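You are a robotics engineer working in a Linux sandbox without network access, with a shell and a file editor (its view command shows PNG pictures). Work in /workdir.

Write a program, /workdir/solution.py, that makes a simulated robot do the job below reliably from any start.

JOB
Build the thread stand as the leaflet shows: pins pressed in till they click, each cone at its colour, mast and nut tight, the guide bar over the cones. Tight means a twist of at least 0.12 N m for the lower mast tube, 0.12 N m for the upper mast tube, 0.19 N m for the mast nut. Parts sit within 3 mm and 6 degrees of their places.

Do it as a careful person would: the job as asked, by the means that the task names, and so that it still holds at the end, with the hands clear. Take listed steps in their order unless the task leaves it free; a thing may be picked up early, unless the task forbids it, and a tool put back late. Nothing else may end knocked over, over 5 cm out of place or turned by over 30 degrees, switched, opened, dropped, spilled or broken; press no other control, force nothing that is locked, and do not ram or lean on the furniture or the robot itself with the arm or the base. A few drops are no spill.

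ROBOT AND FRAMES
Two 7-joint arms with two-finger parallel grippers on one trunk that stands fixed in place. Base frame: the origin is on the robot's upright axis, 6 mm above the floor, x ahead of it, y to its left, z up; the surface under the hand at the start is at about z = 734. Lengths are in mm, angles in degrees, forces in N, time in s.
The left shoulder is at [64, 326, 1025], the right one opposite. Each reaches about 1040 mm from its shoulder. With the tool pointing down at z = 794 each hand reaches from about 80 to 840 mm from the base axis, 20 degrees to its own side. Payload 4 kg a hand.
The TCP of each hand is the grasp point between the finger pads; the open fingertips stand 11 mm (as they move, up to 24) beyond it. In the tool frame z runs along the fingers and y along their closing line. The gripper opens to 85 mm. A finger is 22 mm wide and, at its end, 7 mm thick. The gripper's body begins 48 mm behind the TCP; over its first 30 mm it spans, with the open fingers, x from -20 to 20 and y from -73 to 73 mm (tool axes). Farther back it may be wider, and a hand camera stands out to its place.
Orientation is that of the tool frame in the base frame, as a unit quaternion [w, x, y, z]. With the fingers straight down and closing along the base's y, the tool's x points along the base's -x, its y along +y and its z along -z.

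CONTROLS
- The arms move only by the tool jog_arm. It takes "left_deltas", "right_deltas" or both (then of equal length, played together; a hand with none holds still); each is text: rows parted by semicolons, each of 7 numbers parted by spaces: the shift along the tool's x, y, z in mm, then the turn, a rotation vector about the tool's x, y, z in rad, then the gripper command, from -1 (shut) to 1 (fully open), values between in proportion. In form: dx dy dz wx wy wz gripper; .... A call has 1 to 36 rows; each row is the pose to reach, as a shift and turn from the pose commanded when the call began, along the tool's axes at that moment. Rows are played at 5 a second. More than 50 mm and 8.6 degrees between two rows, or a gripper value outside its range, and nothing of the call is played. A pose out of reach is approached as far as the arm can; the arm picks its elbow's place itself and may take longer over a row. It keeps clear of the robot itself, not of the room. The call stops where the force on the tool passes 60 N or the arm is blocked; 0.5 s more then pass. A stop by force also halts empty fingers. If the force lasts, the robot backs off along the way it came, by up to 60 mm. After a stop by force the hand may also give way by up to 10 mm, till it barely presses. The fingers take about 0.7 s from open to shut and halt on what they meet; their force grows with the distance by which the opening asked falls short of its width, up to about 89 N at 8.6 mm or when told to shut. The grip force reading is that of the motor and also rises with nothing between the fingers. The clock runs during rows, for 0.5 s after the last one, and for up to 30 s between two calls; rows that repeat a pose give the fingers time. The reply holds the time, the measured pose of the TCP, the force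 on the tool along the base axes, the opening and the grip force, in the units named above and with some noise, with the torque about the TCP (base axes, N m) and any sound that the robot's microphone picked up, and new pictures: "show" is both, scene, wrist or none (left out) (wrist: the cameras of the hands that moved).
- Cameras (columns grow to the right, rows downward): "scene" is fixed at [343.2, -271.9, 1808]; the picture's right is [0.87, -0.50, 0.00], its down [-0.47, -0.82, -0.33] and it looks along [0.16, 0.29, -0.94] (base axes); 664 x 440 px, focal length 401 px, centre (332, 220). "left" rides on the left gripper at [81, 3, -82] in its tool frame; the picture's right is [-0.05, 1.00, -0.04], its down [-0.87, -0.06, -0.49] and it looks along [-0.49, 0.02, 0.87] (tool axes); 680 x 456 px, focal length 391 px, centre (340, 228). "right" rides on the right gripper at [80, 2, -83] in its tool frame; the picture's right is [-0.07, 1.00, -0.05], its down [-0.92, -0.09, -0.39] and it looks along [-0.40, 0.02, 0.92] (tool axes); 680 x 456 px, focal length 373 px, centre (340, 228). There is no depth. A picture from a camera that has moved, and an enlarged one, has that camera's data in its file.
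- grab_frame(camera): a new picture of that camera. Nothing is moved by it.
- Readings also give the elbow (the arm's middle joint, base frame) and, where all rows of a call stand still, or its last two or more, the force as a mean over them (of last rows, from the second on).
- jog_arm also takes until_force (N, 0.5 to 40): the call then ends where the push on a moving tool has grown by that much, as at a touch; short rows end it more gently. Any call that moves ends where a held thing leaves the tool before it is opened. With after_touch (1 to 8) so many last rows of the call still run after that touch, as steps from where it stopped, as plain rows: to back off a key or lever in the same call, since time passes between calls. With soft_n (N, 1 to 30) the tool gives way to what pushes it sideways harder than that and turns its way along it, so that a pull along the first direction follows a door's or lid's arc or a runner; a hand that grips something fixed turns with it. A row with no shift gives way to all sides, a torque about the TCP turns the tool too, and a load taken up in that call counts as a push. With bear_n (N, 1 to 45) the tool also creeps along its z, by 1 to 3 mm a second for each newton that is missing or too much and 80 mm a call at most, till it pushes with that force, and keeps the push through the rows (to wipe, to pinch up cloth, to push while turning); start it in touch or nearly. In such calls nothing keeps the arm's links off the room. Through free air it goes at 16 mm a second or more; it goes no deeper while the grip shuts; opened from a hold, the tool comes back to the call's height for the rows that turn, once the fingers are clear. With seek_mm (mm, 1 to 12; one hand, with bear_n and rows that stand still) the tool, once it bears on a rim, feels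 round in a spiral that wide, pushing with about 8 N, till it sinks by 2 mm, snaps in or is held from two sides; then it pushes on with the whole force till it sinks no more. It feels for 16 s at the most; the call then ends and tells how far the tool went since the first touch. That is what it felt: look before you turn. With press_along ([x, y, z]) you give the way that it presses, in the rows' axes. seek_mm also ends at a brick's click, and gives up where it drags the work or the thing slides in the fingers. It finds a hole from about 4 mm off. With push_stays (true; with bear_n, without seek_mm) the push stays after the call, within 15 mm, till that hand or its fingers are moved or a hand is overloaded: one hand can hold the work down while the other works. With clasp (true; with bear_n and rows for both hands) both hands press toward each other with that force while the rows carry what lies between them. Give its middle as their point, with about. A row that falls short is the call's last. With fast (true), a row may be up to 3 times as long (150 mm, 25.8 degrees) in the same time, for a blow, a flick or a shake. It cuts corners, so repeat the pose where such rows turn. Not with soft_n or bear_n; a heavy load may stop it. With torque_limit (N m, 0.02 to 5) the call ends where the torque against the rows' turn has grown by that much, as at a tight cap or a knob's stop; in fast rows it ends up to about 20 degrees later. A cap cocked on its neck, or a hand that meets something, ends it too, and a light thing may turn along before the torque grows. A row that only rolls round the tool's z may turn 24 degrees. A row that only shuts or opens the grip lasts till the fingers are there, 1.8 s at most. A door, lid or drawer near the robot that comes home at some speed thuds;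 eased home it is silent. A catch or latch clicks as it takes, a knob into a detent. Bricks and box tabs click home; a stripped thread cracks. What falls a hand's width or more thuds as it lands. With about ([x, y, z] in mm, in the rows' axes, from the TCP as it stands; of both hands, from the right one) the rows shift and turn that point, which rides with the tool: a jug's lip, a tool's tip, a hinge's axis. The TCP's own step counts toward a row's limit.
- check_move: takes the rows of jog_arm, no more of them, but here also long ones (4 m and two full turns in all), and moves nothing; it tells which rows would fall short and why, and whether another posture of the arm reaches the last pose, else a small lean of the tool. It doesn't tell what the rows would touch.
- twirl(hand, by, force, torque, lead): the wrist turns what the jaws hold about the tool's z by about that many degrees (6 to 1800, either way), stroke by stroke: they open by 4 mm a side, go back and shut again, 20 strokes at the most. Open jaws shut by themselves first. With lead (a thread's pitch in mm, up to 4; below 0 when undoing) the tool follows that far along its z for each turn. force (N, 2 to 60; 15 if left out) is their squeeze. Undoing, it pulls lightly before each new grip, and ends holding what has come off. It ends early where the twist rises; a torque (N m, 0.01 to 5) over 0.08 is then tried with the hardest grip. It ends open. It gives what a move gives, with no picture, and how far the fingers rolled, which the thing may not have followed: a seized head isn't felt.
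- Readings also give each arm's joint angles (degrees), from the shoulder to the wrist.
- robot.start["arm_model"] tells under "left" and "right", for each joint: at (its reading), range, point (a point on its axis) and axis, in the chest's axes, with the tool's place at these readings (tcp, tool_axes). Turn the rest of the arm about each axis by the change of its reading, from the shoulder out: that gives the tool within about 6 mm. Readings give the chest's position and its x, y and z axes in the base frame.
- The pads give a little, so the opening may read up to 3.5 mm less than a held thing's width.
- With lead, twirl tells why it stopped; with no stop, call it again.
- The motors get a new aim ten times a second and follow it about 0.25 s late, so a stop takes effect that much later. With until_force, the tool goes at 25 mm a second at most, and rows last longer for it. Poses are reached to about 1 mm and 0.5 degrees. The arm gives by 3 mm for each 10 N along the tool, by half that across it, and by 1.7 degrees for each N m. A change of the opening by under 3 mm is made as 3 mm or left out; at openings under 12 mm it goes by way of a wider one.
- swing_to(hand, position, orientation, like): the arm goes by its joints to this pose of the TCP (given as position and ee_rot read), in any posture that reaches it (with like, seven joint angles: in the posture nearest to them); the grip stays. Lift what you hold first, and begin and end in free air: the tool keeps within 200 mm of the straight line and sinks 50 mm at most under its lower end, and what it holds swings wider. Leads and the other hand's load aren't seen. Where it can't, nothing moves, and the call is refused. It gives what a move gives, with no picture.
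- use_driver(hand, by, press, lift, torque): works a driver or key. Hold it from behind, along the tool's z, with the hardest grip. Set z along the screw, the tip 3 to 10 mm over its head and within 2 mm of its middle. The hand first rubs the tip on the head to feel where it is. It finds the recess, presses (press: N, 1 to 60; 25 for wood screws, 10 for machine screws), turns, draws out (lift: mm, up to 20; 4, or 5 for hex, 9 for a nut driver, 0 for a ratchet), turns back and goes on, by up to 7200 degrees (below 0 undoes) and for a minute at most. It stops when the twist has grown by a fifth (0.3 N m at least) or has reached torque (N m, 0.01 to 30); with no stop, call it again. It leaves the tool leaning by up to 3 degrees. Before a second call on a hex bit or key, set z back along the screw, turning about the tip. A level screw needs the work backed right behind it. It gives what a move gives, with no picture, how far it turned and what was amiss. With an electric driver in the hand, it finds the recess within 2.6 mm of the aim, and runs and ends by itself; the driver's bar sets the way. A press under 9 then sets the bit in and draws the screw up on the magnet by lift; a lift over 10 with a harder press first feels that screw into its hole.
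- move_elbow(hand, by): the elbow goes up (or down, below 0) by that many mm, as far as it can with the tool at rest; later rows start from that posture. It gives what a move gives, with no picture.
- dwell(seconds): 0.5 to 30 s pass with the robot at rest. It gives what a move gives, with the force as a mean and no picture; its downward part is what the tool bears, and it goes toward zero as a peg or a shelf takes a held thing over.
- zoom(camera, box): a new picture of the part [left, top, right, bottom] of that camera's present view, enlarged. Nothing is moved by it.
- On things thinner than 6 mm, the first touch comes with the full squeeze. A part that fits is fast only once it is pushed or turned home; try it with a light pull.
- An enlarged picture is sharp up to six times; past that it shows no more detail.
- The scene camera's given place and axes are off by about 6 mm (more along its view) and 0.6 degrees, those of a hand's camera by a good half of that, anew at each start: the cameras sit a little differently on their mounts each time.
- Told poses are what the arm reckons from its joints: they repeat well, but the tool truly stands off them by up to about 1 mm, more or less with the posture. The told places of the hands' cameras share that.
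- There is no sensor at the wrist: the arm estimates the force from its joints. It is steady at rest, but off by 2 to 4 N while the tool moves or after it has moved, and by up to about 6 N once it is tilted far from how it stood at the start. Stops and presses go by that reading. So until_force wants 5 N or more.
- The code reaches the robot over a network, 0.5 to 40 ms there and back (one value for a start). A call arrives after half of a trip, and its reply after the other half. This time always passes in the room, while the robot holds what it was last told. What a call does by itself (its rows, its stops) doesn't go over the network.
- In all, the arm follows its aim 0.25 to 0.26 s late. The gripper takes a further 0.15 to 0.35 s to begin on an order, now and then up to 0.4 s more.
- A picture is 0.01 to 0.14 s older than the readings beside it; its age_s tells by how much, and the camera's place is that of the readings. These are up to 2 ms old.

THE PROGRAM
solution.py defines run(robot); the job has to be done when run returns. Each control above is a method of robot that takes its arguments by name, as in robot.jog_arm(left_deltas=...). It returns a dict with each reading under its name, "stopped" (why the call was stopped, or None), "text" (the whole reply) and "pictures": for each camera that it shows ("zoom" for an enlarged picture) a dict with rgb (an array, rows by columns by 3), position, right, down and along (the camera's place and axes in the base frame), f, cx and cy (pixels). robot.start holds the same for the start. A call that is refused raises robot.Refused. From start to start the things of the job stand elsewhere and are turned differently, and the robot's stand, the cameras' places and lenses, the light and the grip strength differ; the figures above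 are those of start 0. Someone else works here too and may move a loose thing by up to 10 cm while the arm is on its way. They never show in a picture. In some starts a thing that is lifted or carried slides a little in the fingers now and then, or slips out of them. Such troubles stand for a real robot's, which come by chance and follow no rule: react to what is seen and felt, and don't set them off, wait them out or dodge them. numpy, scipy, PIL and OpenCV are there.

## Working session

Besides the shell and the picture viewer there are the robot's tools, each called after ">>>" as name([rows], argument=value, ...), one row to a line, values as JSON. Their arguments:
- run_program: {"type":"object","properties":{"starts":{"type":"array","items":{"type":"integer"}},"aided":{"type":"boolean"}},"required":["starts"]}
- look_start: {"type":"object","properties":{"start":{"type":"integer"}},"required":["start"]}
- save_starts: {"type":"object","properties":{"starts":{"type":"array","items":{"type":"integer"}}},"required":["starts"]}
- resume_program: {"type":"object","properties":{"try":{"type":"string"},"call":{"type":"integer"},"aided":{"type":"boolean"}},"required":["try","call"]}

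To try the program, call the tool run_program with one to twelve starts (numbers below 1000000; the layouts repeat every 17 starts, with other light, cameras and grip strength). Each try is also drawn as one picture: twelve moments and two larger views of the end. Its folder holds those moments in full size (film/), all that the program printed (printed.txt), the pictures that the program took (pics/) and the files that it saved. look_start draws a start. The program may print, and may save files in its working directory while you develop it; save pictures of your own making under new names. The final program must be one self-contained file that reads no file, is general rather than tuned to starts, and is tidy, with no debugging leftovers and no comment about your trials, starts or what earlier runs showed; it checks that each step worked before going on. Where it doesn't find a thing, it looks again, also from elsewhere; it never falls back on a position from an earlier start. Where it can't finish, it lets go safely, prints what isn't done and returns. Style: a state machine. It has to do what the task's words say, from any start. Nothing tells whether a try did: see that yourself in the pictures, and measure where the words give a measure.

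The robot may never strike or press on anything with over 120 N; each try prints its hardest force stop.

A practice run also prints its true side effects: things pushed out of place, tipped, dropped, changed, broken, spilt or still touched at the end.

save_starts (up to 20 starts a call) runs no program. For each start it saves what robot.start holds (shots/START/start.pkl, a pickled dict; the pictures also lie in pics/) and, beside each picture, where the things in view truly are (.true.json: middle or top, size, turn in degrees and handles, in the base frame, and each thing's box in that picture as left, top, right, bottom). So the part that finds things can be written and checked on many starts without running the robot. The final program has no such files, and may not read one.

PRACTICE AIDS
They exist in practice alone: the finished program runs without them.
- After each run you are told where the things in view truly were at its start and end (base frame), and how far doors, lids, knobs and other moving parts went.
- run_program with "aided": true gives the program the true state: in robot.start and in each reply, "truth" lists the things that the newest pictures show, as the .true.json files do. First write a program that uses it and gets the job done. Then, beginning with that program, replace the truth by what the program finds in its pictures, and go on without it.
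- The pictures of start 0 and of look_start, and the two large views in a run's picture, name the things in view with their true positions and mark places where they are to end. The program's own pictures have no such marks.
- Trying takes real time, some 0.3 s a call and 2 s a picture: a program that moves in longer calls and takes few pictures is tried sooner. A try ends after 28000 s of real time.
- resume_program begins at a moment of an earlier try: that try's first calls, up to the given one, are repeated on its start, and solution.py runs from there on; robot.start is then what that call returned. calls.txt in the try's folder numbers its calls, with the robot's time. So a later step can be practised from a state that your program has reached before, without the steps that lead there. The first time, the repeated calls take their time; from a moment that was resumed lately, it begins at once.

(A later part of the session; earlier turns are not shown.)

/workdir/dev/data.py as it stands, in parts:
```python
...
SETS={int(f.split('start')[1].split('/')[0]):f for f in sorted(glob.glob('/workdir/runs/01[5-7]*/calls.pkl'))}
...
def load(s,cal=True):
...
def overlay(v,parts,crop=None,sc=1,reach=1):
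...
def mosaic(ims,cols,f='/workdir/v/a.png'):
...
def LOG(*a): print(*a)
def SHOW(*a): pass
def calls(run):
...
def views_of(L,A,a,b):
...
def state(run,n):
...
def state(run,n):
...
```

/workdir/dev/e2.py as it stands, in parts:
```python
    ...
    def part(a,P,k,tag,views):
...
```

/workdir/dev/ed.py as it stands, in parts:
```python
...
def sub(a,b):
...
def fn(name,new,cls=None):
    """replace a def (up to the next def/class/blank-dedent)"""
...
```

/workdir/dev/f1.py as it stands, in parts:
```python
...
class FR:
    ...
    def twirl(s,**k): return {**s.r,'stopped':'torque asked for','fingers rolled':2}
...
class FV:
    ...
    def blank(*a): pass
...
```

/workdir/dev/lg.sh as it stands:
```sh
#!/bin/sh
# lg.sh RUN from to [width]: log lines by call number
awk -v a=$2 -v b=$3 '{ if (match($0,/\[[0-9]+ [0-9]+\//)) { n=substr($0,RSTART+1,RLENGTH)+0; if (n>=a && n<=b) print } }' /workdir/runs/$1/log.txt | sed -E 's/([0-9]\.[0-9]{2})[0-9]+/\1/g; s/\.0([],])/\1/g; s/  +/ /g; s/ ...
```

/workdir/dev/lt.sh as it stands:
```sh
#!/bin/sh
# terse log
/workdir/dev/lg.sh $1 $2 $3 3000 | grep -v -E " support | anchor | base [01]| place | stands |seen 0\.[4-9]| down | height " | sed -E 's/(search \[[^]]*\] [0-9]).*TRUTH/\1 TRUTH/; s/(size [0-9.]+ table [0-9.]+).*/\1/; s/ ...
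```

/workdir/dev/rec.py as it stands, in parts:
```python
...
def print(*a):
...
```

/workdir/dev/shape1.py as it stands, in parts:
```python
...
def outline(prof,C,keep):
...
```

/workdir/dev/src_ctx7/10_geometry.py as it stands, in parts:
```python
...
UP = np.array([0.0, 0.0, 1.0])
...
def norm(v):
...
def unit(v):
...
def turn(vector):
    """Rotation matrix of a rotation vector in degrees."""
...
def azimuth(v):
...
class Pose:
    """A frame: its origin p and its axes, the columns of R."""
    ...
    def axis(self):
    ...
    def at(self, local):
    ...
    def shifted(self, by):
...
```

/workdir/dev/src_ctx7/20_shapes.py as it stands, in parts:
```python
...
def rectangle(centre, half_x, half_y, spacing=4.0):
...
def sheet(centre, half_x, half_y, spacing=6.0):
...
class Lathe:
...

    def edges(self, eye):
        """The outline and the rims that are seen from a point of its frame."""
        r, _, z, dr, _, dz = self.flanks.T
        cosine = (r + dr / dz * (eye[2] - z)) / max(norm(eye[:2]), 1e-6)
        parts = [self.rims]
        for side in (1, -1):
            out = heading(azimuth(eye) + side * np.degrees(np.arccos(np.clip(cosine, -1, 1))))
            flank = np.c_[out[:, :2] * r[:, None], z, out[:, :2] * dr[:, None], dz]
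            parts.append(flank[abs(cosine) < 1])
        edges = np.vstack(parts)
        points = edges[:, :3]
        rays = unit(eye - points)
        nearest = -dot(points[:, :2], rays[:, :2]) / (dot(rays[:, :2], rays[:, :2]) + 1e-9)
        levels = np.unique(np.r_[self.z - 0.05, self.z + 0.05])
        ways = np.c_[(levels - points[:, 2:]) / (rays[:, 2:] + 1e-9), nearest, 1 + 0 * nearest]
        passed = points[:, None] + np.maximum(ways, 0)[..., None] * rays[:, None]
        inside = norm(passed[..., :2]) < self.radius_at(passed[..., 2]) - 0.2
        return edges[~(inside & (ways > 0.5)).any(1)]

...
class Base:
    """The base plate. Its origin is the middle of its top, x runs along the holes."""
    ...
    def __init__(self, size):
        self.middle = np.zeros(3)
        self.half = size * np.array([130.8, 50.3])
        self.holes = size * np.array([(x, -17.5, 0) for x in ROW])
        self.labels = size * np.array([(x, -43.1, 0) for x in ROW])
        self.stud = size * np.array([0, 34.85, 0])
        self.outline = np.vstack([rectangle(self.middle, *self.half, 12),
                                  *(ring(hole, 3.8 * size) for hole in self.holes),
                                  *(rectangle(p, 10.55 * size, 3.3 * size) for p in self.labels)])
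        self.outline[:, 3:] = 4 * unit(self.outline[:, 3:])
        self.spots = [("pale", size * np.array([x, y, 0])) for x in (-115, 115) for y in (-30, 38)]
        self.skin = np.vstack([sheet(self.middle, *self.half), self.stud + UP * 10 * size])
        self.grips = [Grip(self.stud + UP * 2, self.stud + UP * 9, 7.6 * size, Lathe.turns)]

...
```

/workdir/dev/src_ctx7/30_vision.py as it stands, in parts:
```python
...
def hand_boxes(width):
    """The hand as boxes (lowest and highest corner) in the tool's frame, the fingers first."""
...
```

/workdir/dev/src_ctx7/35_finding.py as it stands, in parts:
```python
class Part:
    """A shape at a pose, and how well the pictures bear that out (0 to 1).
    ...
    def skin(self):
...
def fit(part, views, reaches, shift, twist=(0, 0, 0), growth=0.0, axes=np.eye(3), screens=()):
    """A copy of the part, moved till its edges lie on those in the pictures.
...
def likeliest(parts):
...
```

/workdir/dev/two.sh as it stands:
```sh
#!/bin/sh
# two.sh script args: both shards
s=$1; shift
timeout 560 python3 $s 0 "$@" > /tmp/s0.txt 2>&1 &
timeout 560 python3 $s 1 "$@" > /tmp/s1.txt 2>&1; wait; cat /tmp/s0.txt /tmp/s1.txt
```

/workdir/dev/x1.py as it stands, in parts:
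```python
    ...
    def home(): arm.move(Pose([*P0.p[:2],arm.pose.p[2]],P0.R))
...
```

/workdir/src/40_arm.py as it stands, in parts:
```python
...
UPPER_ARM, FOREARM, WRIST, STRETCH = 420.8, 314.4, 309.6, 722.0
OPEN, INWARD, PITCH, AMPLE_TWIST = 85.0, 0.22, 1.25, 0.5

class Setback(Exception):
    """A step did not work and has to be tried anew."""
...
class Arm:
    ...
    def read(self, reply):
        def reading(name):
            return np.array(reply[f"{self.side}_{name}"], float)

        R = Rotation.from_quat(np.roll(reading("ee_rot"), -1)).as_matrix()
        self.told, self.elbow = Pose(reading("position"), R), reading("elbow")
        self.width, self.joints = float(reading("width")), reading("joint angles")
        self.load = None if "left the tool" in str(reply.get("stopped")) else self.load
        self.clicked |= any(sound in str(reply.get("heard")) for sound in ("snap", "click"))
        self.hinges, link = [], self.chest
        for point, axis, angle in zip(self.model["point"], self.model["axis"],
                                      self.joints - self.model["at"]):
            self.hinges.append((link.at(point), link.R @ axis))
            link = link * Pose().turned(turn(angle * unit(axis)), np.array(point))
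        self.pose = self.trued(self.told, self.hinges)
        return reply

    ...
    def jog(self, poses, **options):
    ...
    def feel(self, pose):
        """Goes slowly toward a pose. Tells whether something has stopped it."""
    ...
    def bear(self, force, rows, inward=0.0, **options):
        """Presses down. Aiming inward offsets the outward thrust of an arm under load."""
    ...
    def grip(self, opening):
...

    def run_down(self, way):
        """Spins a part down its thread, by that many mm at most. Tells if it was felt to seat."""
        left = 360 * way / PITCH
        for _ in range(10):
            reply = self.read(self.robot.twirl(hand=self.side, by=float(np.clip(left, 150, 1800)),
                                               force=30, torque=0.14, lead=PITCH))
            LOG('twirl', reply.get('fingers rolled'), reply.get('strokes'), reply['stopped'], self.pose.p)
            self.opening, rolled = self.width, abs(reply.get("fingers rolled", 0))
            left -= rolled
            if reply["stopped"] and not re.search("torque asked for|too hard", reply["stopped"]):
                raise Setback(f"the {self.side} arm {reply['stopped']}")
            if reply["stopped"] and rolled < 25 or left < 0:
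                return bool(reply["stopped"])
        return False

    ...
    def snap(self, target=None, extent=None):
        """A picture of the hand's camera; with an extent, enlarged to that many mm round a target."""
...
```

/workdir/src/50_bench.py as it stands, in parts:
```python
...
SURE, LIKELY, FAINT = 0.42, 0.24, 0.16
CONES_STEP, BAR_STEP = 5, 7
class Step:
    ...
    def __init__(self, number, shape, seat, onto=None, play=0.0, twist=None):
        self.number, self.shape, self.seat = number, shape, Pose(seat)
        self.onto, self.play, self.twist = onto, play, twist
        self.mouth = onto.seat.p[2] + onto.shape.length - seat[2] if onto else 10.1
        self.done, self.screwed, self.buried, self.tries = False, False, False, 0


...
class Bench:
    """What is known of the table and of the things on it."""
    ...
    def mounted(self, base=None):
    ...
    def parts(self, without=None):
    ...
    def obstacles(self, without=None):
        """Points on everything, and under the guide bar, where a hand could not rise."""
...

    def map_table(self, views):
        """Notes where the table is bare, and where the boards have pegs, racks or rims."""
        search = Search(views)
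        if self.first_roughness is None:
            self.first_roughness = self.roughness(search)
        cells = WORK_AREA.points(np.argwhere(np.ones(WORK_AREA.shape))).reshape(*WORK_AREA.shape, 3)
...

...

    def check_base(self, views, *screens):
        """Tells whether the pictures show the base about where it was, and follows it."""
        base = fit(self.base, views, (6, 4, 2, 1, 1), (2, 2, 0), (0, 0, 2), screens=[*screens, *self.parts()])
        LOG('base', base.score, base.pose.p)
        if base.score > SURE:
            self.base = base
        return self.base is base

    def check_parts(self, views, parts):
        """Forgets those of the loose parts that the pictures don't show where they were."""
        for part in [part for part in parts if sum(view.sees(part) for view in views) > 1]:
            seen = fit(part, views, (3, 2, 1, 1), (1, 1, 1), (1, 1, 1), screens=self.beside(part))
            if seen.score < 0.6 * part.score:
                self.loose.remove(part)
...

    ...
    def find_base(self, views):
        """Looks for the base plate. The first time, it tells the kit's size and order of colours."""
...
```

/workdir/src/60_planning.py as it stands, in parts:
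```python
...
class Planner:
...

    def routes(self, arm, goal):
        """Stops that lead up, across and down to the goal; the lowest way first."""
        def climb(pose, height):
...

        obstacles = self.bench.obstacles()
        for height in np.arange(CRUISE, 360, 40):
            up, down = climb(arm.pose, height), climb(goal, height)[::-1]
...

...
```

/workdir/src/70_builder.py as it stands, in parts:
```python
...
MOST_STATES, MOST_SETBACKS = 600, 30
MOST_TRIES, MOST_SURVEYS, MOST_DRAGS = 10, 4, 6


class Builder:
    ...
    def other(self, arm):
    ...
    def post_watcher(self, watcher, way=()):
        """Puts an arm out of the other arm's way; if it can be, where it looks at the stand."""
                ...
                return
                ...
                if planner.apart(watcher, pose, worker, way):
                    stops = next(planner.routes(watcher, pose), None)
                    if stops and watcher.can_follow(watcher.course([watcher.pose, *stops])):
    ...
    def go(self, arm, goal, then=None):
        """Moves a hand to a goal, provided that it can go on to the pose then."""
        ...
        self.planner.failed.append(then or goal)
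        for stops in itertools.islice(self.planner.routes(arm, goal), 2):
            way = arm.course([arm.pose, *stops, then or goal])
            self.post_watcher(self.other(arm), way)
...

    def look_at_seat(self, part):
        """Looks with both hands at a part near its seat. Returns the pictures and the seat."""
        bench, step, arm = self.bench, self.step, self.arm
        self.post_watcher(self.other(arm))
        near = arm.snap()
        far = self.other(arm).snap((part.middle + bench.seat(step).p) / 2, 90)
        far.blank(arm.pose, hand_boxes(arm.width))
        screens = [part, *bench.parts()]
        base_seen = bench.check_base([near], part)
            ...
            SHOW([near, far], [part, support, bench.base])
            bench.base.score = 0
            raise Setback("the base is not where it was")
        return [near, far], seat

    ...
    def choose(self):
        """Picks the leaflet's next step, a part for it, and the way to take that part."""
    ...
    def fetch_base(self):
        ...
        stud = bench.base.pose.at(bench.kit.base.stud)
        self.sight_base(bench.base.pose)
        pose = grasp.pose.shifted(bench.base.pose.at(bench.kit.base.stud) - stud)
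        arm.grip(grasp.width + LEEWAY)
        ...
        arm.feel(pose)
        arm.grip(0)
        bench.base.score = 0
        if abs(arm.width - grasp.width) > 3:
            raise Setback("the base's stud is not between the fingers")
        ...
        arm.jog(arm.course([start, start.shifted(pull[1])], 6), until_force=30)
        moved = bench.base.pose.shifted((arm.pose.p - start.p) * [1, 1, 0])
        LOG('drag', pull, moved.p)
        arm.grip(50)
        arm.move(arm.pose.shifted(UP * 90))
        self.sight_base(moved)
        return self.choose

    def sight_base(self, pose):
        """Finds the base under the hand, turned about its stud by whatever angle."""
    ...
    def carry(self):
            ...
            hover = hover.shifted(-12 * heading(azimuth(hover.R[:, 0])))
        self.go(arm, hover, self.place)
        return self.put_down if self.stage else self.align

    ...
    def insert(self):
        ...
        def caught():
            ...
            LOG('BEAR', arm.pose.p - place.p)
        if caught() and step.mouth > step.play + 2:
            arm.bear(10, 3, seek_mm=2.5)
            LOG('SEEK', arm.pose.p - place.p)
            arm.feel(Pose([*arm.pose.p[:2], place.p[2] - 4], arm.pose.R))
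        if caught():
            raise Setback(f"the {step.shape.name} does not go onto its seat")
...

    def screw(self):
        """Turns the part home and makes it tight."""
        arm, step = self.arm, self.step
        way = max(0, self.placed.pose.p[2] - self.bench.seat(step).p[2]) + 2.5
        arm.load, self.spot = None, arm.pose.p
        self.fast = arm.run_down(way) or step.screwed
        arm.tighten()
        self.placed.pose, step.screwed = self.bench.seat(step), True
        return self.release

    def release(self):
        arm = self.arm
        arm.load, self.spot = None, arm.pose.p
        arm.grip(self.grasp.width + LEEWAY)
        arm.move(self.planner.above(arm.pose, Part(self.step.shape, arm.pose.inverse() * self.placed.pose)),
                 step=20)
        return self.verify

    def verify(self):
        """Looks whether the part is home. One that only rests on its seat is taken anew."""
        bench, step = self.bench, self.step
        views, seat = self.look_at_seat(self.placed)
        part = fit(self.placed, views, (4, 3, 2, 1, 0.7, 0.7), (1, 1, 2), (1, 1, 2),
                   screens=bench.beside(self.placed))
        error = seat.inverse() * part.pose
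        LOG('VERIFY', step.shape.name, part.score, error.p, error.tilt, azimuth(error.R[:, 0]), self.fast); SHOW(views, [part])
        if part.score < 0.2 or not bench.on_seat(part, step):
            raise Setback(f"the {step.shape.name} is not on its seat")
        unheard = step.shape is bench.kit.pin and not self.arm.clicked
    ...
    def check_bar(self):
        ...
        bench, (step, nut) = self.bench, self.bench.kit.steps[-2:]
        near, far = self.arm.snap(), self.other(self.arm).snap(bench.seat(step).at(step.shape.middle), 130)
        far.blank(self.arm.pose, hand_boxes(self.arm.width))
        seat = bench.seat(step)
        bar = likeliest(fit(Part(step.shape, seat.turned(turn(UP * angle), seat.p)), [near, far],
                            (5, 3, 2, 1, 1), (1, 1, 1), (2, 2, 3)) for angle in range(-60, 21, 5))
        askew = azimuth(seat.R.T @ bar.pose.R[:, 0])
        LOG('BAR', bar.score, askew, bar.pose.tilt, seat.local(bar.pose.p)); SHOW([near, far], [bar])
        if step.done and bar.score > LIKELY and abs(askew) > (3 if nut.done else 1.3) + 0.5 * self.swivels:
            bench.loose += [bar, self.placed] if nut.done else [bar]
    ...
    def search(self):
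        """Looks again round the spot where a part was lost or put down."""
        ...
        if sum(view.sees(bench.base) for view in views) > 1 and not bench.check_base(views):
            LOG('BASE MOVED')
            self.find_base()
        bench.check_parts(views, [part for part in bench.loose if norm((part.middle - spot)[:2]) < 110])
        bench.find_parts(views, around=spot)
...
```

```bash
cd /workdir
cat > /tmp/e.py <<'E'
exec(open('dev/ed.py').read())
fn('run_down','''
    def spin(self, angle):
        """Spins a part down its thread. Tells how far it went, and whether it was felt to seat."""
        reply = self.read(self.robot.twirl(hand=self.side, by=float(angle), force=30, torque=0.14, lead=PITCH))
        LOG('twirl', reply.get('fingers rolled'), reply.get('strokes'), reply['stopped'], self.pose.p)
        self.opening, stopped = self.width, reply["stopped"]
        if stopped and not re.search("torque asked for|too hard", stopped):
            raise Setback(f"the {self.side} arm {stopped}")
        return abs(reply.get("fingers rolled", 0)), bool(stopped)
''','Arm')
fn('tighten','''
    def wrench(self, angle, limit):
        """Turns slowly about the tool's axis. Tells whether the twist has grown by the limit."""
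        poses = [self.pose * Pose(R=turn(UP * part)) for part in np.linspace(0, angle, 9)[1:]]
        return bool(self.jog(poses, torque_limit=float(limit))["stopped"])
''','Arm')
sub('''        self.width, self.joints = float(reading("width")), reading("joint angles")
''','''        self.width, self.joints = float(reading("width")), reading("joint angles")
        self.twist = reading("moment")[2]
''')
sub('OPEN, INWARD, PITCH, AMPLE_TWIST = 85.0, 0.22, 1.25, 0.5','OPEN, INWARD, PITCH = 85.0, 0.22, 1.25')
sub('MOST_TRIES, MOST_SURVEYS, MOST_DRAGS = 10, 4, 6','MOST_TRIES, MOST_SURVEYS, MOST_DRAGS = 10, 4, 6\nAMPLE_TWIST = 0.5')
fn('screw','''
    def screw(self):
        """Spins the part home. Once it is felt to seat, a short turn has to bear that out."""
        arm, step, seated = self.arm, self.step, self.step.screwed
        left = (max(0, self.placed.pose.p[2] - self.bench.seat(step).p[2]) + 2.5) * 360 / PITCH
        arm.load, self.spot = None, arm.pose.p
        while left > 0 and not self.fast:
            trial = seated
            rolled, seated = arm.spin(20 if trial else np.clip(left, 150, 1800))
            left -= max(rolled, 100)
            self.fast = trial and (seated or self.base_turned())
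        self.fast, step.screwed = self.fast or seated or step.screwed, True
        return self.tighten

    def tighten(self):
        """Turns on with the hardest grip, till the twist is ample, or the base or the pads slide."""
        arm = self.arm
        arm.grip(0)
        ample = arm.twist + AMPLE_TWIST
        self.base_turned()
        for _ in range(7):
            tight = arm.wrench(4, np.clip(ample - arm.twist, 0.2, AMPLE_TWIST))
            LOG('tighten', arm.twist - ample + AMPLE_TWIST, tight, arm.joints[6])
            if self.base_turned() or tight:
                break
        self.placed.pose = self.bench.seat(self.step)
        return self.release
''','Builder')
fn('sight_base','','Builder')
sub("        self.sight_base(bench.base.pose)\n","        bench.track_base([arm.snap()])\n")
sub('''        moved = bench.base.pose.shifted((arm.pose.p - start.p) * [1, 1, 0])
        LOG('drag', pull, moved.p)
''','''        bench.base.pose = bench.base.pose.shifted((arm.pose.p - start.p) * [1, 1, 0])
        LOG('drag', pull, bench.base.pose.p)
''')
sub("        self.sight_base(moved)\n","        bench.track_base([arm.snap()])\n")
sub('''    def look_at_seat(self, part):
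        """Looks with both hands at a part near its seat. Returns the pictures and the seat."""
        bench, step, arm = self.bench, self.step, self.arm
        self.post_watcher(self.other(arm))
        near = arm.snap()
        far = self.other(arm).snap((part.middle + bench.seat(step).p) / 2, 90)
        far.blank(arm.pose, hand_boxes(arm.width))
''','''    def look_with_both(self, target, extent):
        """A picture from the working hand, and an enlarged one of a point from the other hand."""
        arm, watcher = self.arm, self.other(self.arm)
        self.post_watcher(watcher)
        near, far = arm.snap(), watcher.snap(target, extent)
        far.blank(arm.pose, hand_boxes(arm.width))
        return near, far

    def base_turned(self):
        """Looks whether the base has turned about the mast since it was last seen."""
        return abs(self.bench.track_base(self.look_with_both(self.bench.base.middle, 130), LIKELY)) > 1.2

    def look_at_seat(self, part):
        """Looks with both hands at a part near its seat. Returns the pictures and the seat."""
        bench, step = self.bench, self.step
        near, far = self.look_with_both((part.middle + bench.seat(step).p) / 2, 90)
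''')
sub('''        near, far = self.arm.snap(), self.other(self.arm).snap(bench.seat(step).at(step.shape.middle), 130)
        far.blank(self.arm.pose, hand_boxes(self.arm.width))
        seat = bench.seat(step)
        bar = likeliest(fit(Part(step.shape, seat.turned(turn(UP * angle), seat.p)), [near, far],
''','''        self.base_turned()
        seat = bench.seat(step)
        views = self.look_with_both(seat.at(step.shape.middle), 130)
        bar = likeliest(fit(Part(step.shape, seat.turned(turn(UP * angle), seat.p)), views,
''')
sub("SHOW([near, far], [bar])","SHOW(views, [bar])")
sub("abs(askew) > (3 if nut.done else 1.3) + 0.5 * self.swivels:","abs(askew) > (5 if nut.done else 1.5 + 0.5 * self.swivels):")
sub('''    def check_parts(self, views, parts):
''','''    def track_base(self, views, score=SURE):
        """Follows the base where it has turned about its stud, and tells by what angle."""
        def turned(angle):
            start = pose.turned(turn(UP * angle), pose.at(shape.stud))
            return fit(Part(shape, start), views, (6, 4, 2, 1.5, 1.2), (3, 3, 0), (0, 0, 3),
                       screens=self.loose + self.mounted(start))

        shape, pose = self.base.shape, self.base.pose
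        base = likeliest(map(turned, range(-12, 13, 4)))
        if base.score < SURE:
            base = likeliest(map(turned, range(0, 360, 4)))
        LOG('track', base.score, azimuth(pose.R.T @ base.pose.R[:, 0]), base.pose.at(shape.stud)-pose.at(shape.stud)); SHOW(views, [base])
        if base.score < score:
            raise self.base_lost()
        self.base = base
        return azimuth(pose.R.T @ base.pose.R[:, 0])

    def base_lost(self):
        """Notes that the base has to be looked for."""
        self.base.score = 0
        return Setback("the base is not where it was")

    def check_parts(self, views, parts):
''')
sub('''            bench.base.score = 0
            raise Setback("the base is not where it was")
''','''            raise bench.base_lost()
''')
sub('''            LOG('BASE MOVED')
''','''            LOG('BASE MOVED')
            bench.base_lost()
''')
sub('''        arm.grip(0)
        bench.base.score = 0
''','''        arm.grip(0)
        bench.base_lost()
''')
sub('''    def map_table(self, views):
''','''    def hazards(self):
        """The obstacles, and all that the top of the mast may take up once it has been begun."""
        tops = [self.seat(step).at(step.shape.skin[::9] @ turn(UP * angle))
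                for step in self.kit.steps if step.number > CONES_STEP and step.begun
                for angle in range(0, 360, 15)] if self.kit else []
        return np.vstack([self.obstacles(), *tops])

    def map_table(self, views):
''')
sub('self.done, self.screwed, self.buried, self.tries = False, False, False, 0','self.begun = self.screwed = self.buried = self.done = False\n        self.tries = 0')
sub('''        self.go(arm, hover, self.place)
''','''        step.begun = True
        self.go(arm, hover, self.place)
''')
sub('''    def routes(self, arm, goal):
''','''    def routes(self, arm, goal, obstacles):
''')
sub('''        obstacles = self.bench.obstacles()
        for height in''','''        for height in''')
sub('''        obstacles = self.bench.obstacles()
        for farther''','''        obstacles = self.bench.hazards()
        for farther''')
sub('planner.routes(watcher, pose)','planner.routes(watcher, pose, self.bench.hazards())')
sub('''        for stops in itertools.islice(self.planner.routes(arm, goal), 2):
''','''        obstacles = self.bench.obstacles() if then else self.bench.hazards()
        for stops in itertools.islice(self.planner.routes(arm, goal, obstacles), 2):
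''')
E
python3 /tmp/e.py; sed -n 60,90p dev/data.py; ls runs/026_start204/state0[45]*
```

```text
    return V
def state(run,n):
    class U(pickle.Unpickler):
        def persistent_load(s,k): return globals().get(k)
    b=U(open(sorted(glob.glob(f'/workdir/runs/{run}/state{n:04d}*'))[0],'rb')).load()
    for s in b.bench.kit.shapes:
        if isinstance(s,Lathe): s.girth=max(5,.7*s.radius_at(s.length/2)); s.core=s.middle+np.linspace(-UP,UP,11)*max(0,s.length/2-1.5*s.girth)
        else: s.core=np.array([p for _,p in s.spots])
    b.bench.__dict__.setdefault('suspects',[]); return b
_state0=state
def state(run,n):
    b=_state0(run,n); K=b.bench.kit; N=Kit(K.size,[c.name.split()[0] for c in K.cones])
    for s,t in zip(K.shapes+[K.base],N.shapes+[N.base]): s.__dict__.update(t.__dict__)
    return b
Step.buried=False
runs/026_start204/state0414_choose.pkl
runs/026_start204/state0436_choose.pkl
runs/026_start204/state0455_choose.pkl
runs/026_start204/state0473_choose.pkl
runs/026_start204/state0485_choose.pkl
runs/026_start204/state0499_choose.pkl
runs/026_start204/state0509_recover.pkl
runs/026_start204/state0511_search.pkl
```

```bash
cd /workdir; echo "Step.begun=False" >> dev/data.py; cat > dev/tb.py <<'E'
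exec(open('/workdir/dev/data.py').read())
if sys.argv[1]=='0':
  for run,st,rs in [('026_start199',235,[(234,235),(249,250),(249,249),(250,250)]),('026_start204',455,[(446,446),(452,452),(470,471),(484,484),(498,498)])]:
    L=calls(run)
    for a,c in rs:
        b=state(run,st); V=views_of(L,b.arms,a,c); t=time.time()
        try: b.bench.track_base(V,LIKELY)
        except Setback as e: print(e)
        print(run,a,c,len(V),'%.1fs'%(time.time()-t))
else:
    run='026_start204'; L=calls(run)
    for a,c in [(512,524),(525,537),(538,615)]:
        b=state(run,511); V=views_of(L,b.arms,a,c); t=time.time(); B=b.bench
        T=Pose([499,4,B.base.pose.p[2]],turn(UP*-73)); f=fit(Part(B.kit.base,T),V,(8,5,3,2,1,1),(6,6,6),(0,0,2),screens=B.mounted(T)); print(len(V),'true',f.score,f.pose.p)
        try: B.find_base(V); print(B.base.pose.p)
        except Setback as e: print(e)
        print('%.1fs'%(time.time()-t))
        if a==512: mosaic([overlay(v,[f]) for v in V],2)
E
dev/two.sh dev/tb.py
```

```text
track 0.8235469868300256 0.023802055407734155 [ 0.13 -0.14  0.  ]
026_start199 234 235 2 0.2s
track 0.836147245432469 -30.657016412824824 [0.26 1.91 0.  ]
026_start199 249 250 2 1.6s
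track 0.8081997018994089 -30.693035529811585 [0.22 1.87 0.  ]
026_start199 249 249 1 0.8s
track 0.8193742646240391 -30.57092678830729 [0.37 2.   0.  ]
026_start199 250 250 1 0.9s
track 0.3394574473394232 -0.0457506241860317 [0.29 0.02 0.  ]
026_start204 446 446 1 0.8s
track 0.4598275280587704 0.032597652825842635 [-0.2   0.32  0.  ]
026_start204 452 452 1 0.1s
track 0.5957579684889158 -17.606381504420877 [-0.17  0.18  0.  ]
026_start204 470 471 2 0.7s
track 0.6172602596940108 -17.430891886532763 [-0.11 -0.19  0.  ]
026_start204 484 484 1 0.1s
track 0.49970352912750765 -36.142213334354 [2.46 1.13 0.  ]
026_start204 498 498 1 0.7s
4 true 0.09019260555149833 [500.72  -5.01 755.25]
[625.01  17.24 751.01]
2.9s
3 true 0.08055666629208093 [501.07  -0.56 754.18]
the base is not found
3.9s
23 true 0.2281923942051017 [500.07  11.68 750.3 ]
the base is not found
14.9s
```

View /workdir/v/a.png

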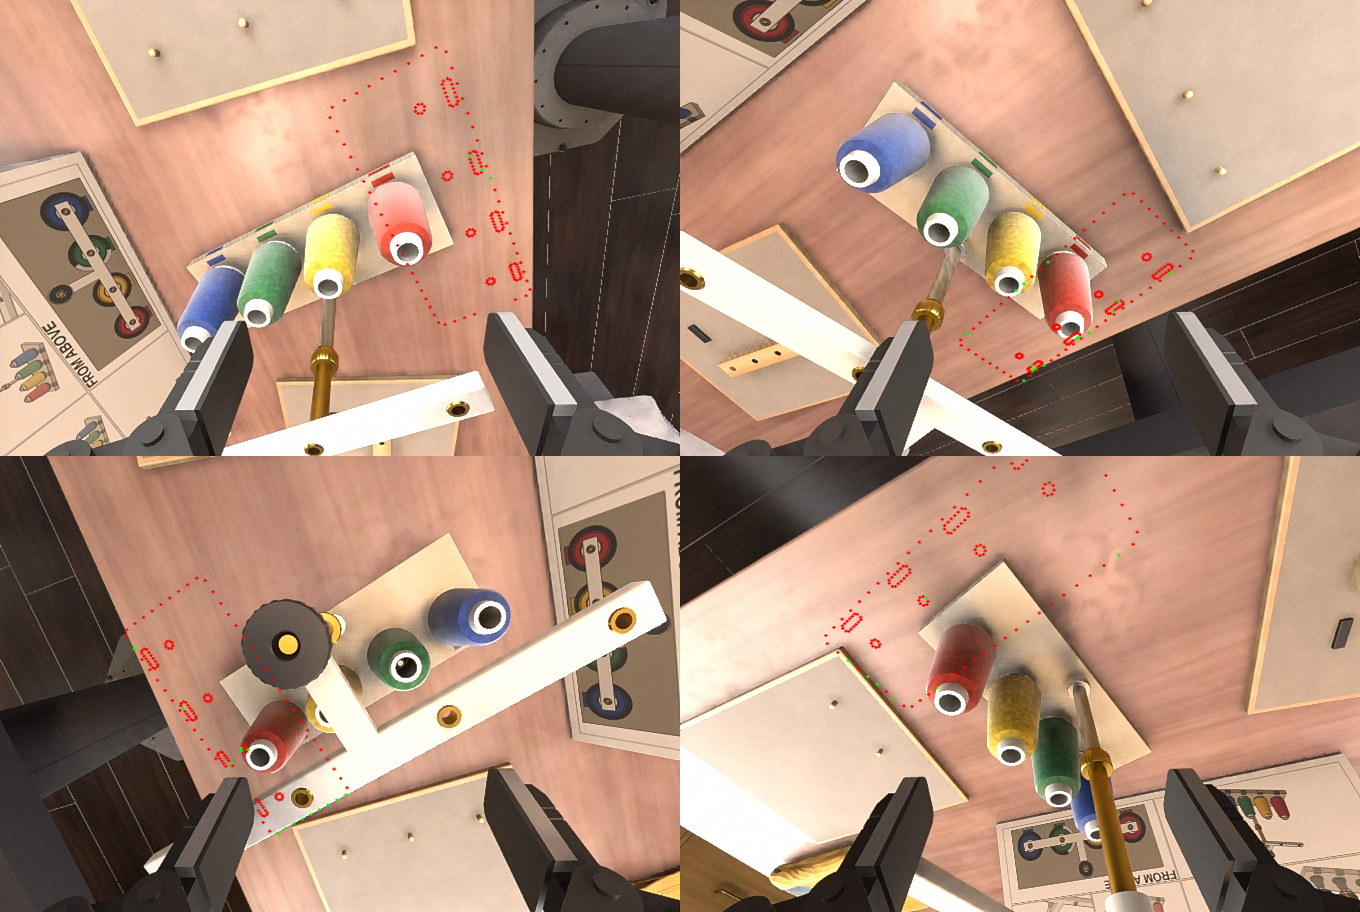

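```bash
cd /workdir; cat > /tmp/e.py <<'E'
exec(open('dev/ed.py').read())
fn('hazards','''
    def hazards(self):
        """The obstacles, and wherever the top of the mast may be: turned, or moved with a lost base."""
        tops = [self.seat(step).at(step.shape.skin[::9] @ turn(UP * angle))
                for step in self.kit.steps if step.number > CONES_STEP and step.begun
                for angle in range(0, 360, 15)] if self.kit else []
        if tops and not self.base.score:
            tops.append(sheet(self.seat(self.kit.steps[-1]).p + UP * 20, 200, 200, 20))
        return np.vstack([self.obstacles(), *tops])
''','Bench')
E
python3 /tmp/e.py; dev/lt.sh 026_start202 215 460 190 | grep -v -E "width|twirl|tighten" | head -60; echo; dev/lg.sh 026_start210 353 395 170 | grep -v -E " support | anchor | base [01]| place "
```

```text
#223 held 0.81 0.81 [0.2 0. 0. ] 0.17 off [ 0.2 0.1 81.3] 26.40
#225 !! Setback: the left arm stopped in row 8 (left hand): the held thing left the tool; the commanded pose is now the measured one
#239 search [667.8 98.5 759.9] 4 TRUTH []
>inspect #239 PLAN cone holder left 0.37 [667.2 96.5 791.1] lean 0.00 urg 2 None
#248 VERIFY cone holder 0.62 [-0.1 0.3 -0.2] 0.46 -60.37 True
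#248 PLAN cone holder left 1.23 [482.6 441.3 779.5] lean 0.00 urg 0 None
#257 held 0.75 0.75 [-0.5 0.2 0.4] 0.18 off [-2.3 0.1 83.1] 26.00
#263 VERIFY cone holder 0.58 [ 0. -0.2 0.2] 0.16 -110.16 True
#263 PLAN cone holder left 1.46 [451.2 313.7 779.6] lean 0.00 urg 0 None
#272 held 0.67 0.67 [-0.1 -0.1 0.3] 0.19 off [-0.5 0.6 83.5] 26.00
#278 VERIFY cone holder 0.62 [-0.3 0.7 -0.1] 0.23 29.83 True
#278 PLAN blue cone right 1.19 [ 583.5 -356. 824.6] lean 18.00 urg 0 None
#289 held 0.62 0.62 [-0.4 0.9 0.1] 0.12 off [-2.2 -0. 78.3] 43.60
#296 VERIFY blue cone 0.73 [ 0.3 0.1 -0.3] 0.32 10.20 True
#296 PLAN green cone right 0.40 [ 593.6 -479.8 814.8] lean 9.00 urg 0 None
#305 held 0.65 0.65 [0.2 0.1 0.2] 0.25 off [-0.1 0.5 78.7] 44.00
#312 VERIFY green cone 0.72 [ 0. -0.2 -0.2] 0.07 -10.39 True
#312 PLAN yellow cone right 0.21 [ 440.3 -256.8 822.3] lean 0.00 urg 0 None
#321 held 0.65 0.65 [-0.9 0.2 0.6] 0.27 off [-0.8 -0.7 78.2] 43.20
#327 VERIFY yellow cone 0.76 [-0.2 0.3 -0.6] 0.25 0.22 True
#327 PLAN red cone right 0.10 [ 451.1 -373.9 822.1] lean 0.00 urg 0 None
#330 seen 0.10 0.09 0.48 [ 2.2 1.2 -0. ]
#330 !! Setback: the red cone is not where it was
#342 search [ 451.1 -373.9 759.9] 4 TRUTH []
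>inspect #342 PLAN red cone right 0.09 [ 495.5 -347.2 821.9] lean 0.00 urg 0 None
#351 held 0.65 0.65 [0. 0.2 0. ] 0.24 off [ 0.1 -0.7 77.9] 44.40
#357 VERIFY red cone 0.65 [3.8 0.3 0.4] 0.73 -30.31 True
#357 !! Setback: the red cone is not on its seat
#369 search [570.8 -74.5 759.9] 4 TRUTH []
>inspect #369 PLAN red cone right 0.12 [570.4 -74.1 838.4] lean 0.00 urg 2 None
#378 VERIFY red cone 0.73 [ 0.9 -0.8 -0.6] 0.28 -60.37 True
#378 PLAN upper mast tube right 1.15 [ 611. -192.6 844.5] lean 9.00 urg 0 None
#387 held 0.62 0.62 [ 0.2 0.3 -0.2] 0.21 off [-7.1 -9. 28.1] 12.80
#393 VERIFY upper mast tube 0.56 [-0.3 -0.2 3.8] 0.07 -100.07 False
#393 PLAN upper mast tube left 0.47 [572.1 37. 955.4] lean 0.10 urg 2 None
#409 VERIFY upper mast tube 0.63 [-0.3 -0. 0.5] 0.19 -0.03 True
#409 PLAN guide bar left 1.66 [618.6 306.6 775.4] lean 4.57 urg 0 None
#418 held 0.53 0.53 [ 0.1 -0.5 0.3] 0.18 off [-12.3 6.8 43.4] 14.00
#421 BEAR [ 0.3 0.2 15.9]
#422 SEEK [0.9 2.2 1.4]
#429 VERIFY guide bar 0.50 [-0.3 -1.2 -2.1] 1.74 0.50 True
>check_bar #431 BAR 0.63 0.28 3.35 [-0.2 0.1 0.5]
#431 PLAN mast nut left 2.69 [ 470.3 -187. 776.3] lean 0.00 urg 0 None
#442 held 0.64 0.64 [-0.2 -0.2 0.2] 1.34 off [ -4.4 -10. 26.6] 27.60
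#454 VERIFY mast nut 0.58 [-0.5 -0.4 0.4] 0.25 -0.03 True
>check_bar #456 BAR 0.51 -0.15 0.48 [-0.5 0. -0.8]
#459 !! The thread stand is built.

#353 VERIFY upper mast tube 0.51 [-0.1 -0.3 0.7] 0.08 -0.02 True
>choose >approach #353 PLAN guide bar left 2.23 [645.3 247.3 773.7] lean 6.74 urg 0 None
#359 seen 0.55 0.62 0.68 [-0. -0.2 -0. ]
>take #361 width 14.10 14.34 [-30.9 0.2 23.1]
#365 held 0.54 0.54 [0.5 0.2 0.5] 0.22 off [-11.1 5.1 42.8] 14.10
>insert #367 height [ 0.6 0.4 27.3]
#368 BEAR [ 0.8 0.2 27.3]
#369 SEEK [-1.2 -1.6 17.2]
#370 !! Setback: the guide bar does not go onto its seat
#376 held 0.54 0.54 [-0.2 0.4 -0.4] 1.09 off [-10.4 6.7 45.3] 14.10
>insert #378 height [ 0.1 -0.4 16.2]
#379 BEAR [ 0.4 -0.5 16.2]
#380 SEEK [-0.1 0. 1.7]
#386 VERIFY guide bar 0.57 [-0.2 -0.3 -1.4] 0.97 0.59 True
>check_bar #388 BAR 0.66 0.50 3.62 [-0.1 0.2 0.3]
>choose >approach #388 PLAN mast nut right 1.83 [ 447.1 -273.7 773.8] lean 0.00 urg 0 None
#393 seen 0.62 0.62 0.72 [0.4 0.1 0. ]
>take #395 width 27.70 26.83 [ 0.3 -0.9 27.1]
```

```bash
cd /workdir; dev/lg.sh 026_start202 345 378 250 | grep -v -E " place " | cut -c1-200; for r in runs/02[1-6]*; do grep -h -E "VERIFY (red|yel|gre|blu)" $r/log.txt | sed -E 's/.*cone [0-9.]+ \[([^]]*)\].*/\1/' ; done | awk '{printf "%.1f ", sqrt($1*$1+$2*$2)}'
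```

```text
#345 seen 0.70 0.69 0.68 [ 0.3 0.1 -0. ]
>take #347 width 44.40 42.22 [-0.4 0. 73.9]
>align #351 base 0.54 [603.1 19.7 757.6]
#351 support 0.00 [0. 0. 0.]
#351 anchor pin 0.54 [-0.2 -0.2 -0.1]
#351 held 0.65 0.65 [0. 0.2 0. ] 0.24 off [ 0.1 -0.7 77.9] 44.40
>insert #353 height [ 0.6 0.7 -0.3]
>fasten >release >verify #357 base 0.55 [602. 17.8 757.6]
#357 support 0.00 [0. 0. 0.]
#357 anchor base 0.53 [ 1.1 0.7 -0.8]
#357 VERIFY red cone 0.65 [3.8 0.3 0.4] 0.73 -30.31 True
#357 !! Setback: the red cone is not on its seat
>recover >search #369 base 0.73 [603. 19.6 757.6]
#369 search [570.8 -74.5 759.9] 4 [('upper mast tube', [611, -190, 812], 0.6, 0), ('mast nut', [470, -187, 756], 0.8, 0), ('red cone', [570, -74, 809], 0.71, 0)] TRUTH []
>inspect >choose >approach #369 PLAN red cone right 0.12 [570.4 -74.1 838.4] lean 0.00 urg 2 None
#372 seen 0.70 0.71 0.71 [ 0.6 -0.1 -0. ]
>take #374 width 43.60 42.22 [-0.1 0.2 73.5]
>fasten >release >verify #378 base 0.75 [603.5 19.5 757.6]
#378 support 0.00 [0. 0. 0.]
#378 anchor base 0.55 [-0.5 0.3 0.2]
#378 VERIFY red cone 0.73 [ 0.9 -0.8 -0.6] 0.28 -60.37 True
>choose >approach #378 PLAN upper mast tube right 1.15 [ 611. -192.6 844.5] lean 9.00 urg 0 None
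0.2 0.1 1.1 0.6 0.4 0.4 0.4 0.7 0.7 1.1 0.7 0.5 0.8 1.2 0.3 1.1 0.0 0.3 0.6 1.6 1.4 1.4 1.8 0.1 0.8 1.2 1.0 0.7 0.8 1.6 1.3 1.1 1.0 0.8 2.4 0.3 0.2 0.4 3.8 1.2 0.6 0.6 0.1 1.7 1.6 0.8 0.5 1.1 
```

View /workdir/runs/026_start202/show0357.jpg

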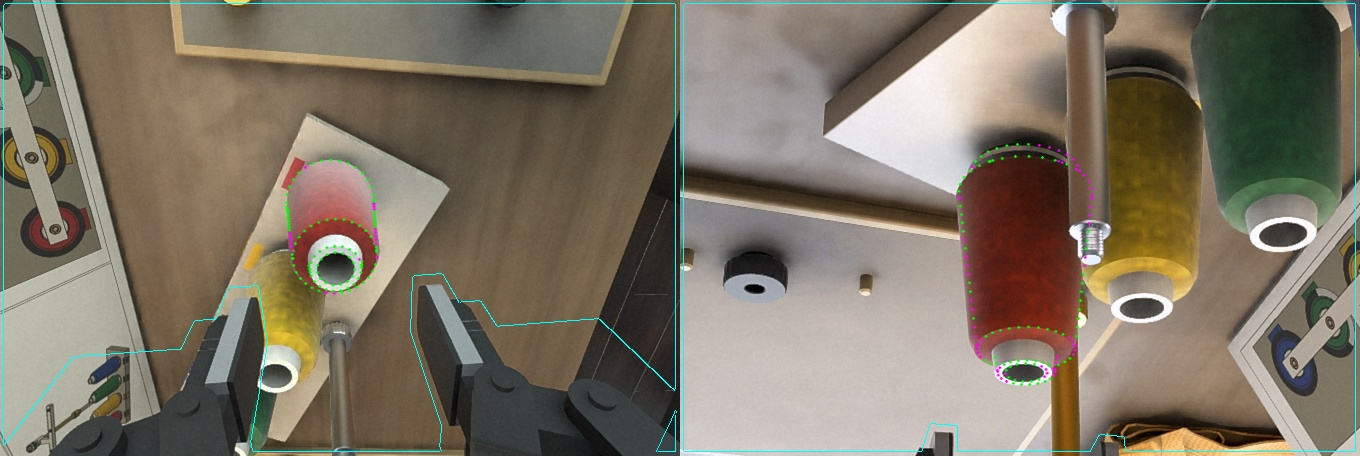

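```bash
cd /workdir; cat > /tmp/e.py <<'E'
exec(open('dev/ed.py').read())
fn('check_base','''
    def check_base(self, views, *screens):
        """Tells whether the pictures show the base about where it was, and follows it."""
        close, wide = (fit(self.base, views, reaches, (shift, shift, 0), (0, 0, shift),
                           screens=[*screens, *self.parts()])
                       for reaches, shift in (((1, 1), 0.3), ((6, 4, 2, 1, 1), 2)))
        base = close if close.score > 0.9 * wide.score else wide
        LOG('base', base.score, base.pose.p, close.score, wide.score, wide.pose.p-close.pose.p)
        if base.score > SURE:
            self.base = base
        return self.base is base
''','Bench')
sub('''        if caught() and step.mouth > step.play + 2:
            arm.bear(10, 3, seek_mm=2.5)
            LOG('SEEK', arm.pose.p - place.p)
            arm.feel(Pose([*arm.pose.p[:2], place.p[2] - 4], arm.pose.R))
''','''        height = np.inf
        while caught() and step.mouth > step.play + 2 and arm.pose.p[2] < height - 3:
            height = arm.pose.p[2]
            arm.bear(10, 3, seek_mm=2.5)
            LOG('SEEK', arm.pose.p - place.p)
            arm.feel(Pose([*arm.pose.p[:2], place.p[2] - 4], arm.pose.R))
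''')
E
python3 /tmp/e.py; cat > dev/cb.py <<'E'
exec(open('/workdir/dev/data.py').read())
run=['026_start202','026_start210'][int(sys.argv[1])]; L=calls(run)
sts=sorted(int(f.split('state')[1][:4]) for f in glob.glob(f'runs/{run}/state*choose.pkl'))
ns=[int(m) for m in re.findall(r'\[(\d+) \S+\] base ',open(f'runs/{run}/log.txt').read())]
o=[]
def LOG(*a): o.append('%d:%.2f/%.2f/%.1f'%(n,a[3],a[4],norm(a[5])))
for n in ns:
    if L[n-1][0]!='grab_frame' or L[n][0]!='zoom': continue
    b=state(run,max(s for s in sts if s<n)); V=views_of(L,b.arms,n-1,n-1); b.bench.check_base(V)
print(' '.join(o))
E
dev/two.sh dev/cb.py
```

```text
113:0.86/0.86/0.0 122:0.78/0.78/0.1 131:0.84/0.85/0.0 139:0.75/0.75/0.1 148:0.89/0.89/0.0 156:0.85/0.85/0.0 165:0.88/0.88/0.0 173:0.82/0.82/0.0 184:0.90/0.90/0.0 195:0.89/0.89/0.1 208:0.75/0.75/0.0 214:0.88/0.88/0.1 223:0.77/0.77/0.1 248:0.87/0.87/0.0 257:0.87/0.87/0.0 263:0.88/0.88/0.0 272:0.89/0.89/0.0 278:0.89/0.89/0.1 289:0.76/0.76/0.2 296:0.78/0.79/0.0 305:0.83/0.83/0.0 312:0.80/0.80/0.0 321:0.33/0.37/0.1 327:0.49/0.49/0.1 351:0.51/0.51/0.0 357:0.49/0.55/2.3 378:0.75/0.75/0.2 387:0.56/0.56/0.0 393:0.58/0.58/0.0 409:0.68/0.68/0.1 418:0.65/0.65/0.1 429:0.58/0.58/0.1 442:0.34/0.34/0.1 454:0.41/0.41/0.0
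113:0.84/0.85/0.1 122:0.85/0.85/0.1 131:0.90/0.90/0.0 140:0.83/0.83/0.0 149:0.89/0.89/0.0 157:0.79/0.79/0.0 169:0.87/0.87/0.0 178:0.72/0.72/0.0 187:0.75/0.75/0.0 198:0.90/0.90/0.0 209:0.81/0.81/0.1 220:0.75/0.75/0.1 226:0.86/0.87/0.1 235:0.86/0.86/0.0 241:0.88/0.88/0.0 250:0.88/0.88/0.0 256:0.89/0.89/0.0 265:0.87/0.87/0.0 271:0.85/0.85/0.1 282:0.84/0.84/0.0 288:0.87/0.87/0.1 297:0.85/0.85/0.0 303:0.86/0.86/0.0 312:0.35/0.35/0.1 318:0.47/0.47/0.1 327:0.43/0.44/0.2 333:0.46/0.46/0.3 342:0.51/0.51/0.0 353:0.71/0.71/0.0 365:0.58/0.59/0.1 376:0.59/0.58/0.1 386:0.64/0.65/0.1 399:0.70/0.71/0.1 411:0.63/0.63/0.1
```

```bash
cd /workdir; cat > dev/cb2.py <<'E'
exec(open('/workdir/dev/data.py').read())
run=['026_start202','026_start210'][int(sys.argv[1])]; L=calls(run)
sts=sorted(int(f.split('state')[1][:4]) for f in glob.glob(f'runs/{run}/state*choose.pkl'))
ns=[int(m) for m in re.findall(r'\[(\d+) \S+\] base ',open(f'runs/{run}/log.txt').read())]
def LOG(*a): o.append((a[3],a[4],norm(a[5])))
def edges(self,eye):
    if not H: return self.outline
    foot=rectangle(-UP*H*self.half[0]/130.8,*self.half,12); foot[:,3:]=4*unit(foot[:,3:])
    return np.vstack([self.outline,foot[np.cross(eye-foot[:,:3],foot[:,3:])[:,2]>4*30]])
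Base.edges=edges
D=[]
for n in ns:
    if L[n-1][0]!='grab_frame' or L[n][0]!='zoom': continue
    b=state(run,max(s for s in sts if s<n)); D.append((n,b,b.bench.base,views_of(L,b.arms,n-1,n-1)))
for H in (0,12,13,14,15,16,17.3):
    o=[]
    for n,b,base,V in D: b.bench.base=base; b.bench.check_base(V)
    o=np.array(o); print(H,o.mean(0),o[:,0].min(),o[:,2].max(),[o[k] for k,d in enumerate(D) if d[0]==357])
E
dev/two.sh dev/cb2.py
```

```text
0 [0.73 0.73 0.13] 0.3285915523370992 2.266245985335848 [array([0.49, 0.55, 2.27])]
12 [0.73 0.73 0.07] 0.3285915523370992 0.3534261502195177 [array([0.58, 0.56, 0.16])]
13 [0.73 0.74 0.06] 0.3285915523370992 0.21359531411442279 [array([0.6, 0.6, 0.1])]
14 [0.74 0.74 0.06] 0.3285915523370992 0.21359531411442279 [array([0.61, 0.61, 0.07])]
15 [0.74 0.74 0.06] 0.3285915523370992 0.21359531411442279 [array([0.62, 0.62, 0.06])]
16 [0.74 0.74 0.06] 0.3285915523370992 0.21359531411442279 [array([0.63, 0.63, 0.06])]
17.3 [0.73 0.74 0.06] 0.3285915523370992 0.21359531411442279 [array([0.63, 0.64, 0.06])]
0 [0.75 0.75 0.07] 0.34705031710510115 0.2833373098643364 []
12 [0.74 0.74 0.07] 0.34705031710510115 0.2833373098643364 []
13 [0.74 0.75 0.06] 0.34705031710510115 0.2833373098643364 []
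14 [0.75 0.75 0.06] 0.34705031710510115 0.2833373098643364 []
15 [0.75 0.75 0.07] 0.34705031710510115 0.2833373098643364 []
16 [0.74 0.75 0.07] 0.34705031710510115 0.2833373098643364 []
17.3 [0.74 0.74 0.07] 0.34705031710510115 0.2833373098643364 []
```

```bash
cd /workdir; cat > /tmp/e.py <<'E'
exec(open('dev/ed.py').read())
fn('check_base','''
    def check_base(self, views, *screens):
        """Tells whether the pictures show the base about where it was, and follows it."""
        base = fit(self.base, views, (6, 4, 2, 1, 1), (2, 2, 0), (0, 0, 2), screens=[*screens, *self.parts()])
        LOG('base', base.score, base.pose.p)
        if base.score > SURE:
            self.base = base
        return self.base is base
''','Bench')
fn('edges','''
    def edges(self, eye):
        """The top's outline, and the lower edges of the sides that face a point of its frame."""
        facing = np.cross(eye - self.foot[:, :3], unit(self.foot[:, 3:]))[:, 2] > 30
        return np.vstack([self.outline, self.foot[facing]])
''','Base')
sub('''        self.outline[:, 3:] = 4 * unit(self.outline[:, 3:])
        self.spots = [("pale"''','''        self.foot = rectangle(-16.5 * size * UP, *self.half, 12)
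        for edges in (self.outline, self.foot):
            edges[:, 3:] = 4 * unit(edges[:, 3:])
        self.spots = [("pale"''')
E
python3 /tmp/e.py; cat > dev/fb9.py <<'E'
exec(open('/workdir/dev/data.py').read())
new=Base.edges
for s in sorted(SETS)[int(sys.argv[1])::2]:
    A,V,T,pts=load(s); o=[]
    for e in (lambda s,eye:s.outline,new):
        Base.edges=e; B=Bench(); t=time.time()
        try: B.find_base(V); o+=[B.base.pose.p,round(B.kit.size,3),round(B.base.score,2),''.join(c.name[0] for c in B.kit.cones),'%.0fs'%(time.time()-t)]
        except Setback: o+=['FAIL']
    print(s,*o,flush=True)
E
dev/two.sh dev/fb9.py
```

```text
2 [ 634.77 -195.05  753.46] 1.003 0.79 rygb 10s [ 634.81 -195.03  753.53] 1.002 0.76 rygb 10s
18 [ 598.41 -134.69  749.57] 0.97 0.78 rygb 12s [ 598.44 -134.69  749.62] 0.97 0.74 rygb 13s
20 [713.97 193.81 767.87] 1.016 0.75 rygb 13s [713.97 193.86 767.93] 1.015 0.72 rygb 14s
22 [497.02  18.85 749.16] 1.009 0.73 rygb 17s [497.26  18.78 749.26] 1.006 0.7 rygb 18s
24 [635.95 142.19 760.33] 0.96 0.86 rygb 4s [635.92 142.21 760.41] 0.959 0.84 rygb 3s
26 [601.08  91.41 757.08] 0.988 0.65 rygb 9s [601.1   91.43 757.1 ] 0.988 0.62 rygb 9s
28 [714.21  53.36 749.93] 0.954 0.75 rygb 5s [714.19  53.36 750.01] 0.954 0.69 rygb 5s
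30 [596.23  43.63 759.45] 0.977 0.83 rygb 6s [596.22  43.64 759.51] 0.977 0.79 rygb 6s
32 [602.74  19.7  757.97] 1.025 0.81 rygb 4s [602.76  19.69 758.03] 1.025 0.78 rygb 3s
17 [641.25  27.8  751.05] 0.959 0.82 rygb 4s [641.27  27.82 751.11] 0.959 0.77 rygb 4s
19 [ 634.85 -195.2   755.23] 1.004 0.79 rygb 5s [ 634.84 -195.18  755.32] 1.004 0.75 rygb 4s
21 [513.32 -94.81 756.46] 0.971 0.84 rygb 32s [513.34 -94.77 756.57] 0.97 0.81 rygb 36s
23 [546.84 -64.14 755.99] 1.024 0.7 rygb 6s [546.85 -64.15 756.04] 1.024 0.67 rygb 6s
25 [546.21  23.3  751.95] 1.014 0.85 rygb 12s [546.21  23.3  751.99] 1.014 0.81 rygb 13s
27 [716.77  16.04 756.43] 0.96 0.76 rygb 9s [716.75  16.05 756.51] 0.96 0.73 rygb 9s
29 [582.19 157.54 758.87] 0.981 0.84 rygb 6s [582.18 157.57 758.98] 0.98 0.82 rygb 6s
31 [638.45 -20.33 764.82] 1.014 0.78 rygb 14s [638.47 -20.34 764.89] 1.014 0.75 rygb 15s
35 [ 598.84 -135.16  746.47] 0.971 0.75 rygb 4s [ 598.84 -135.13  746.53] 0.97 0.72 rygb 4s
```

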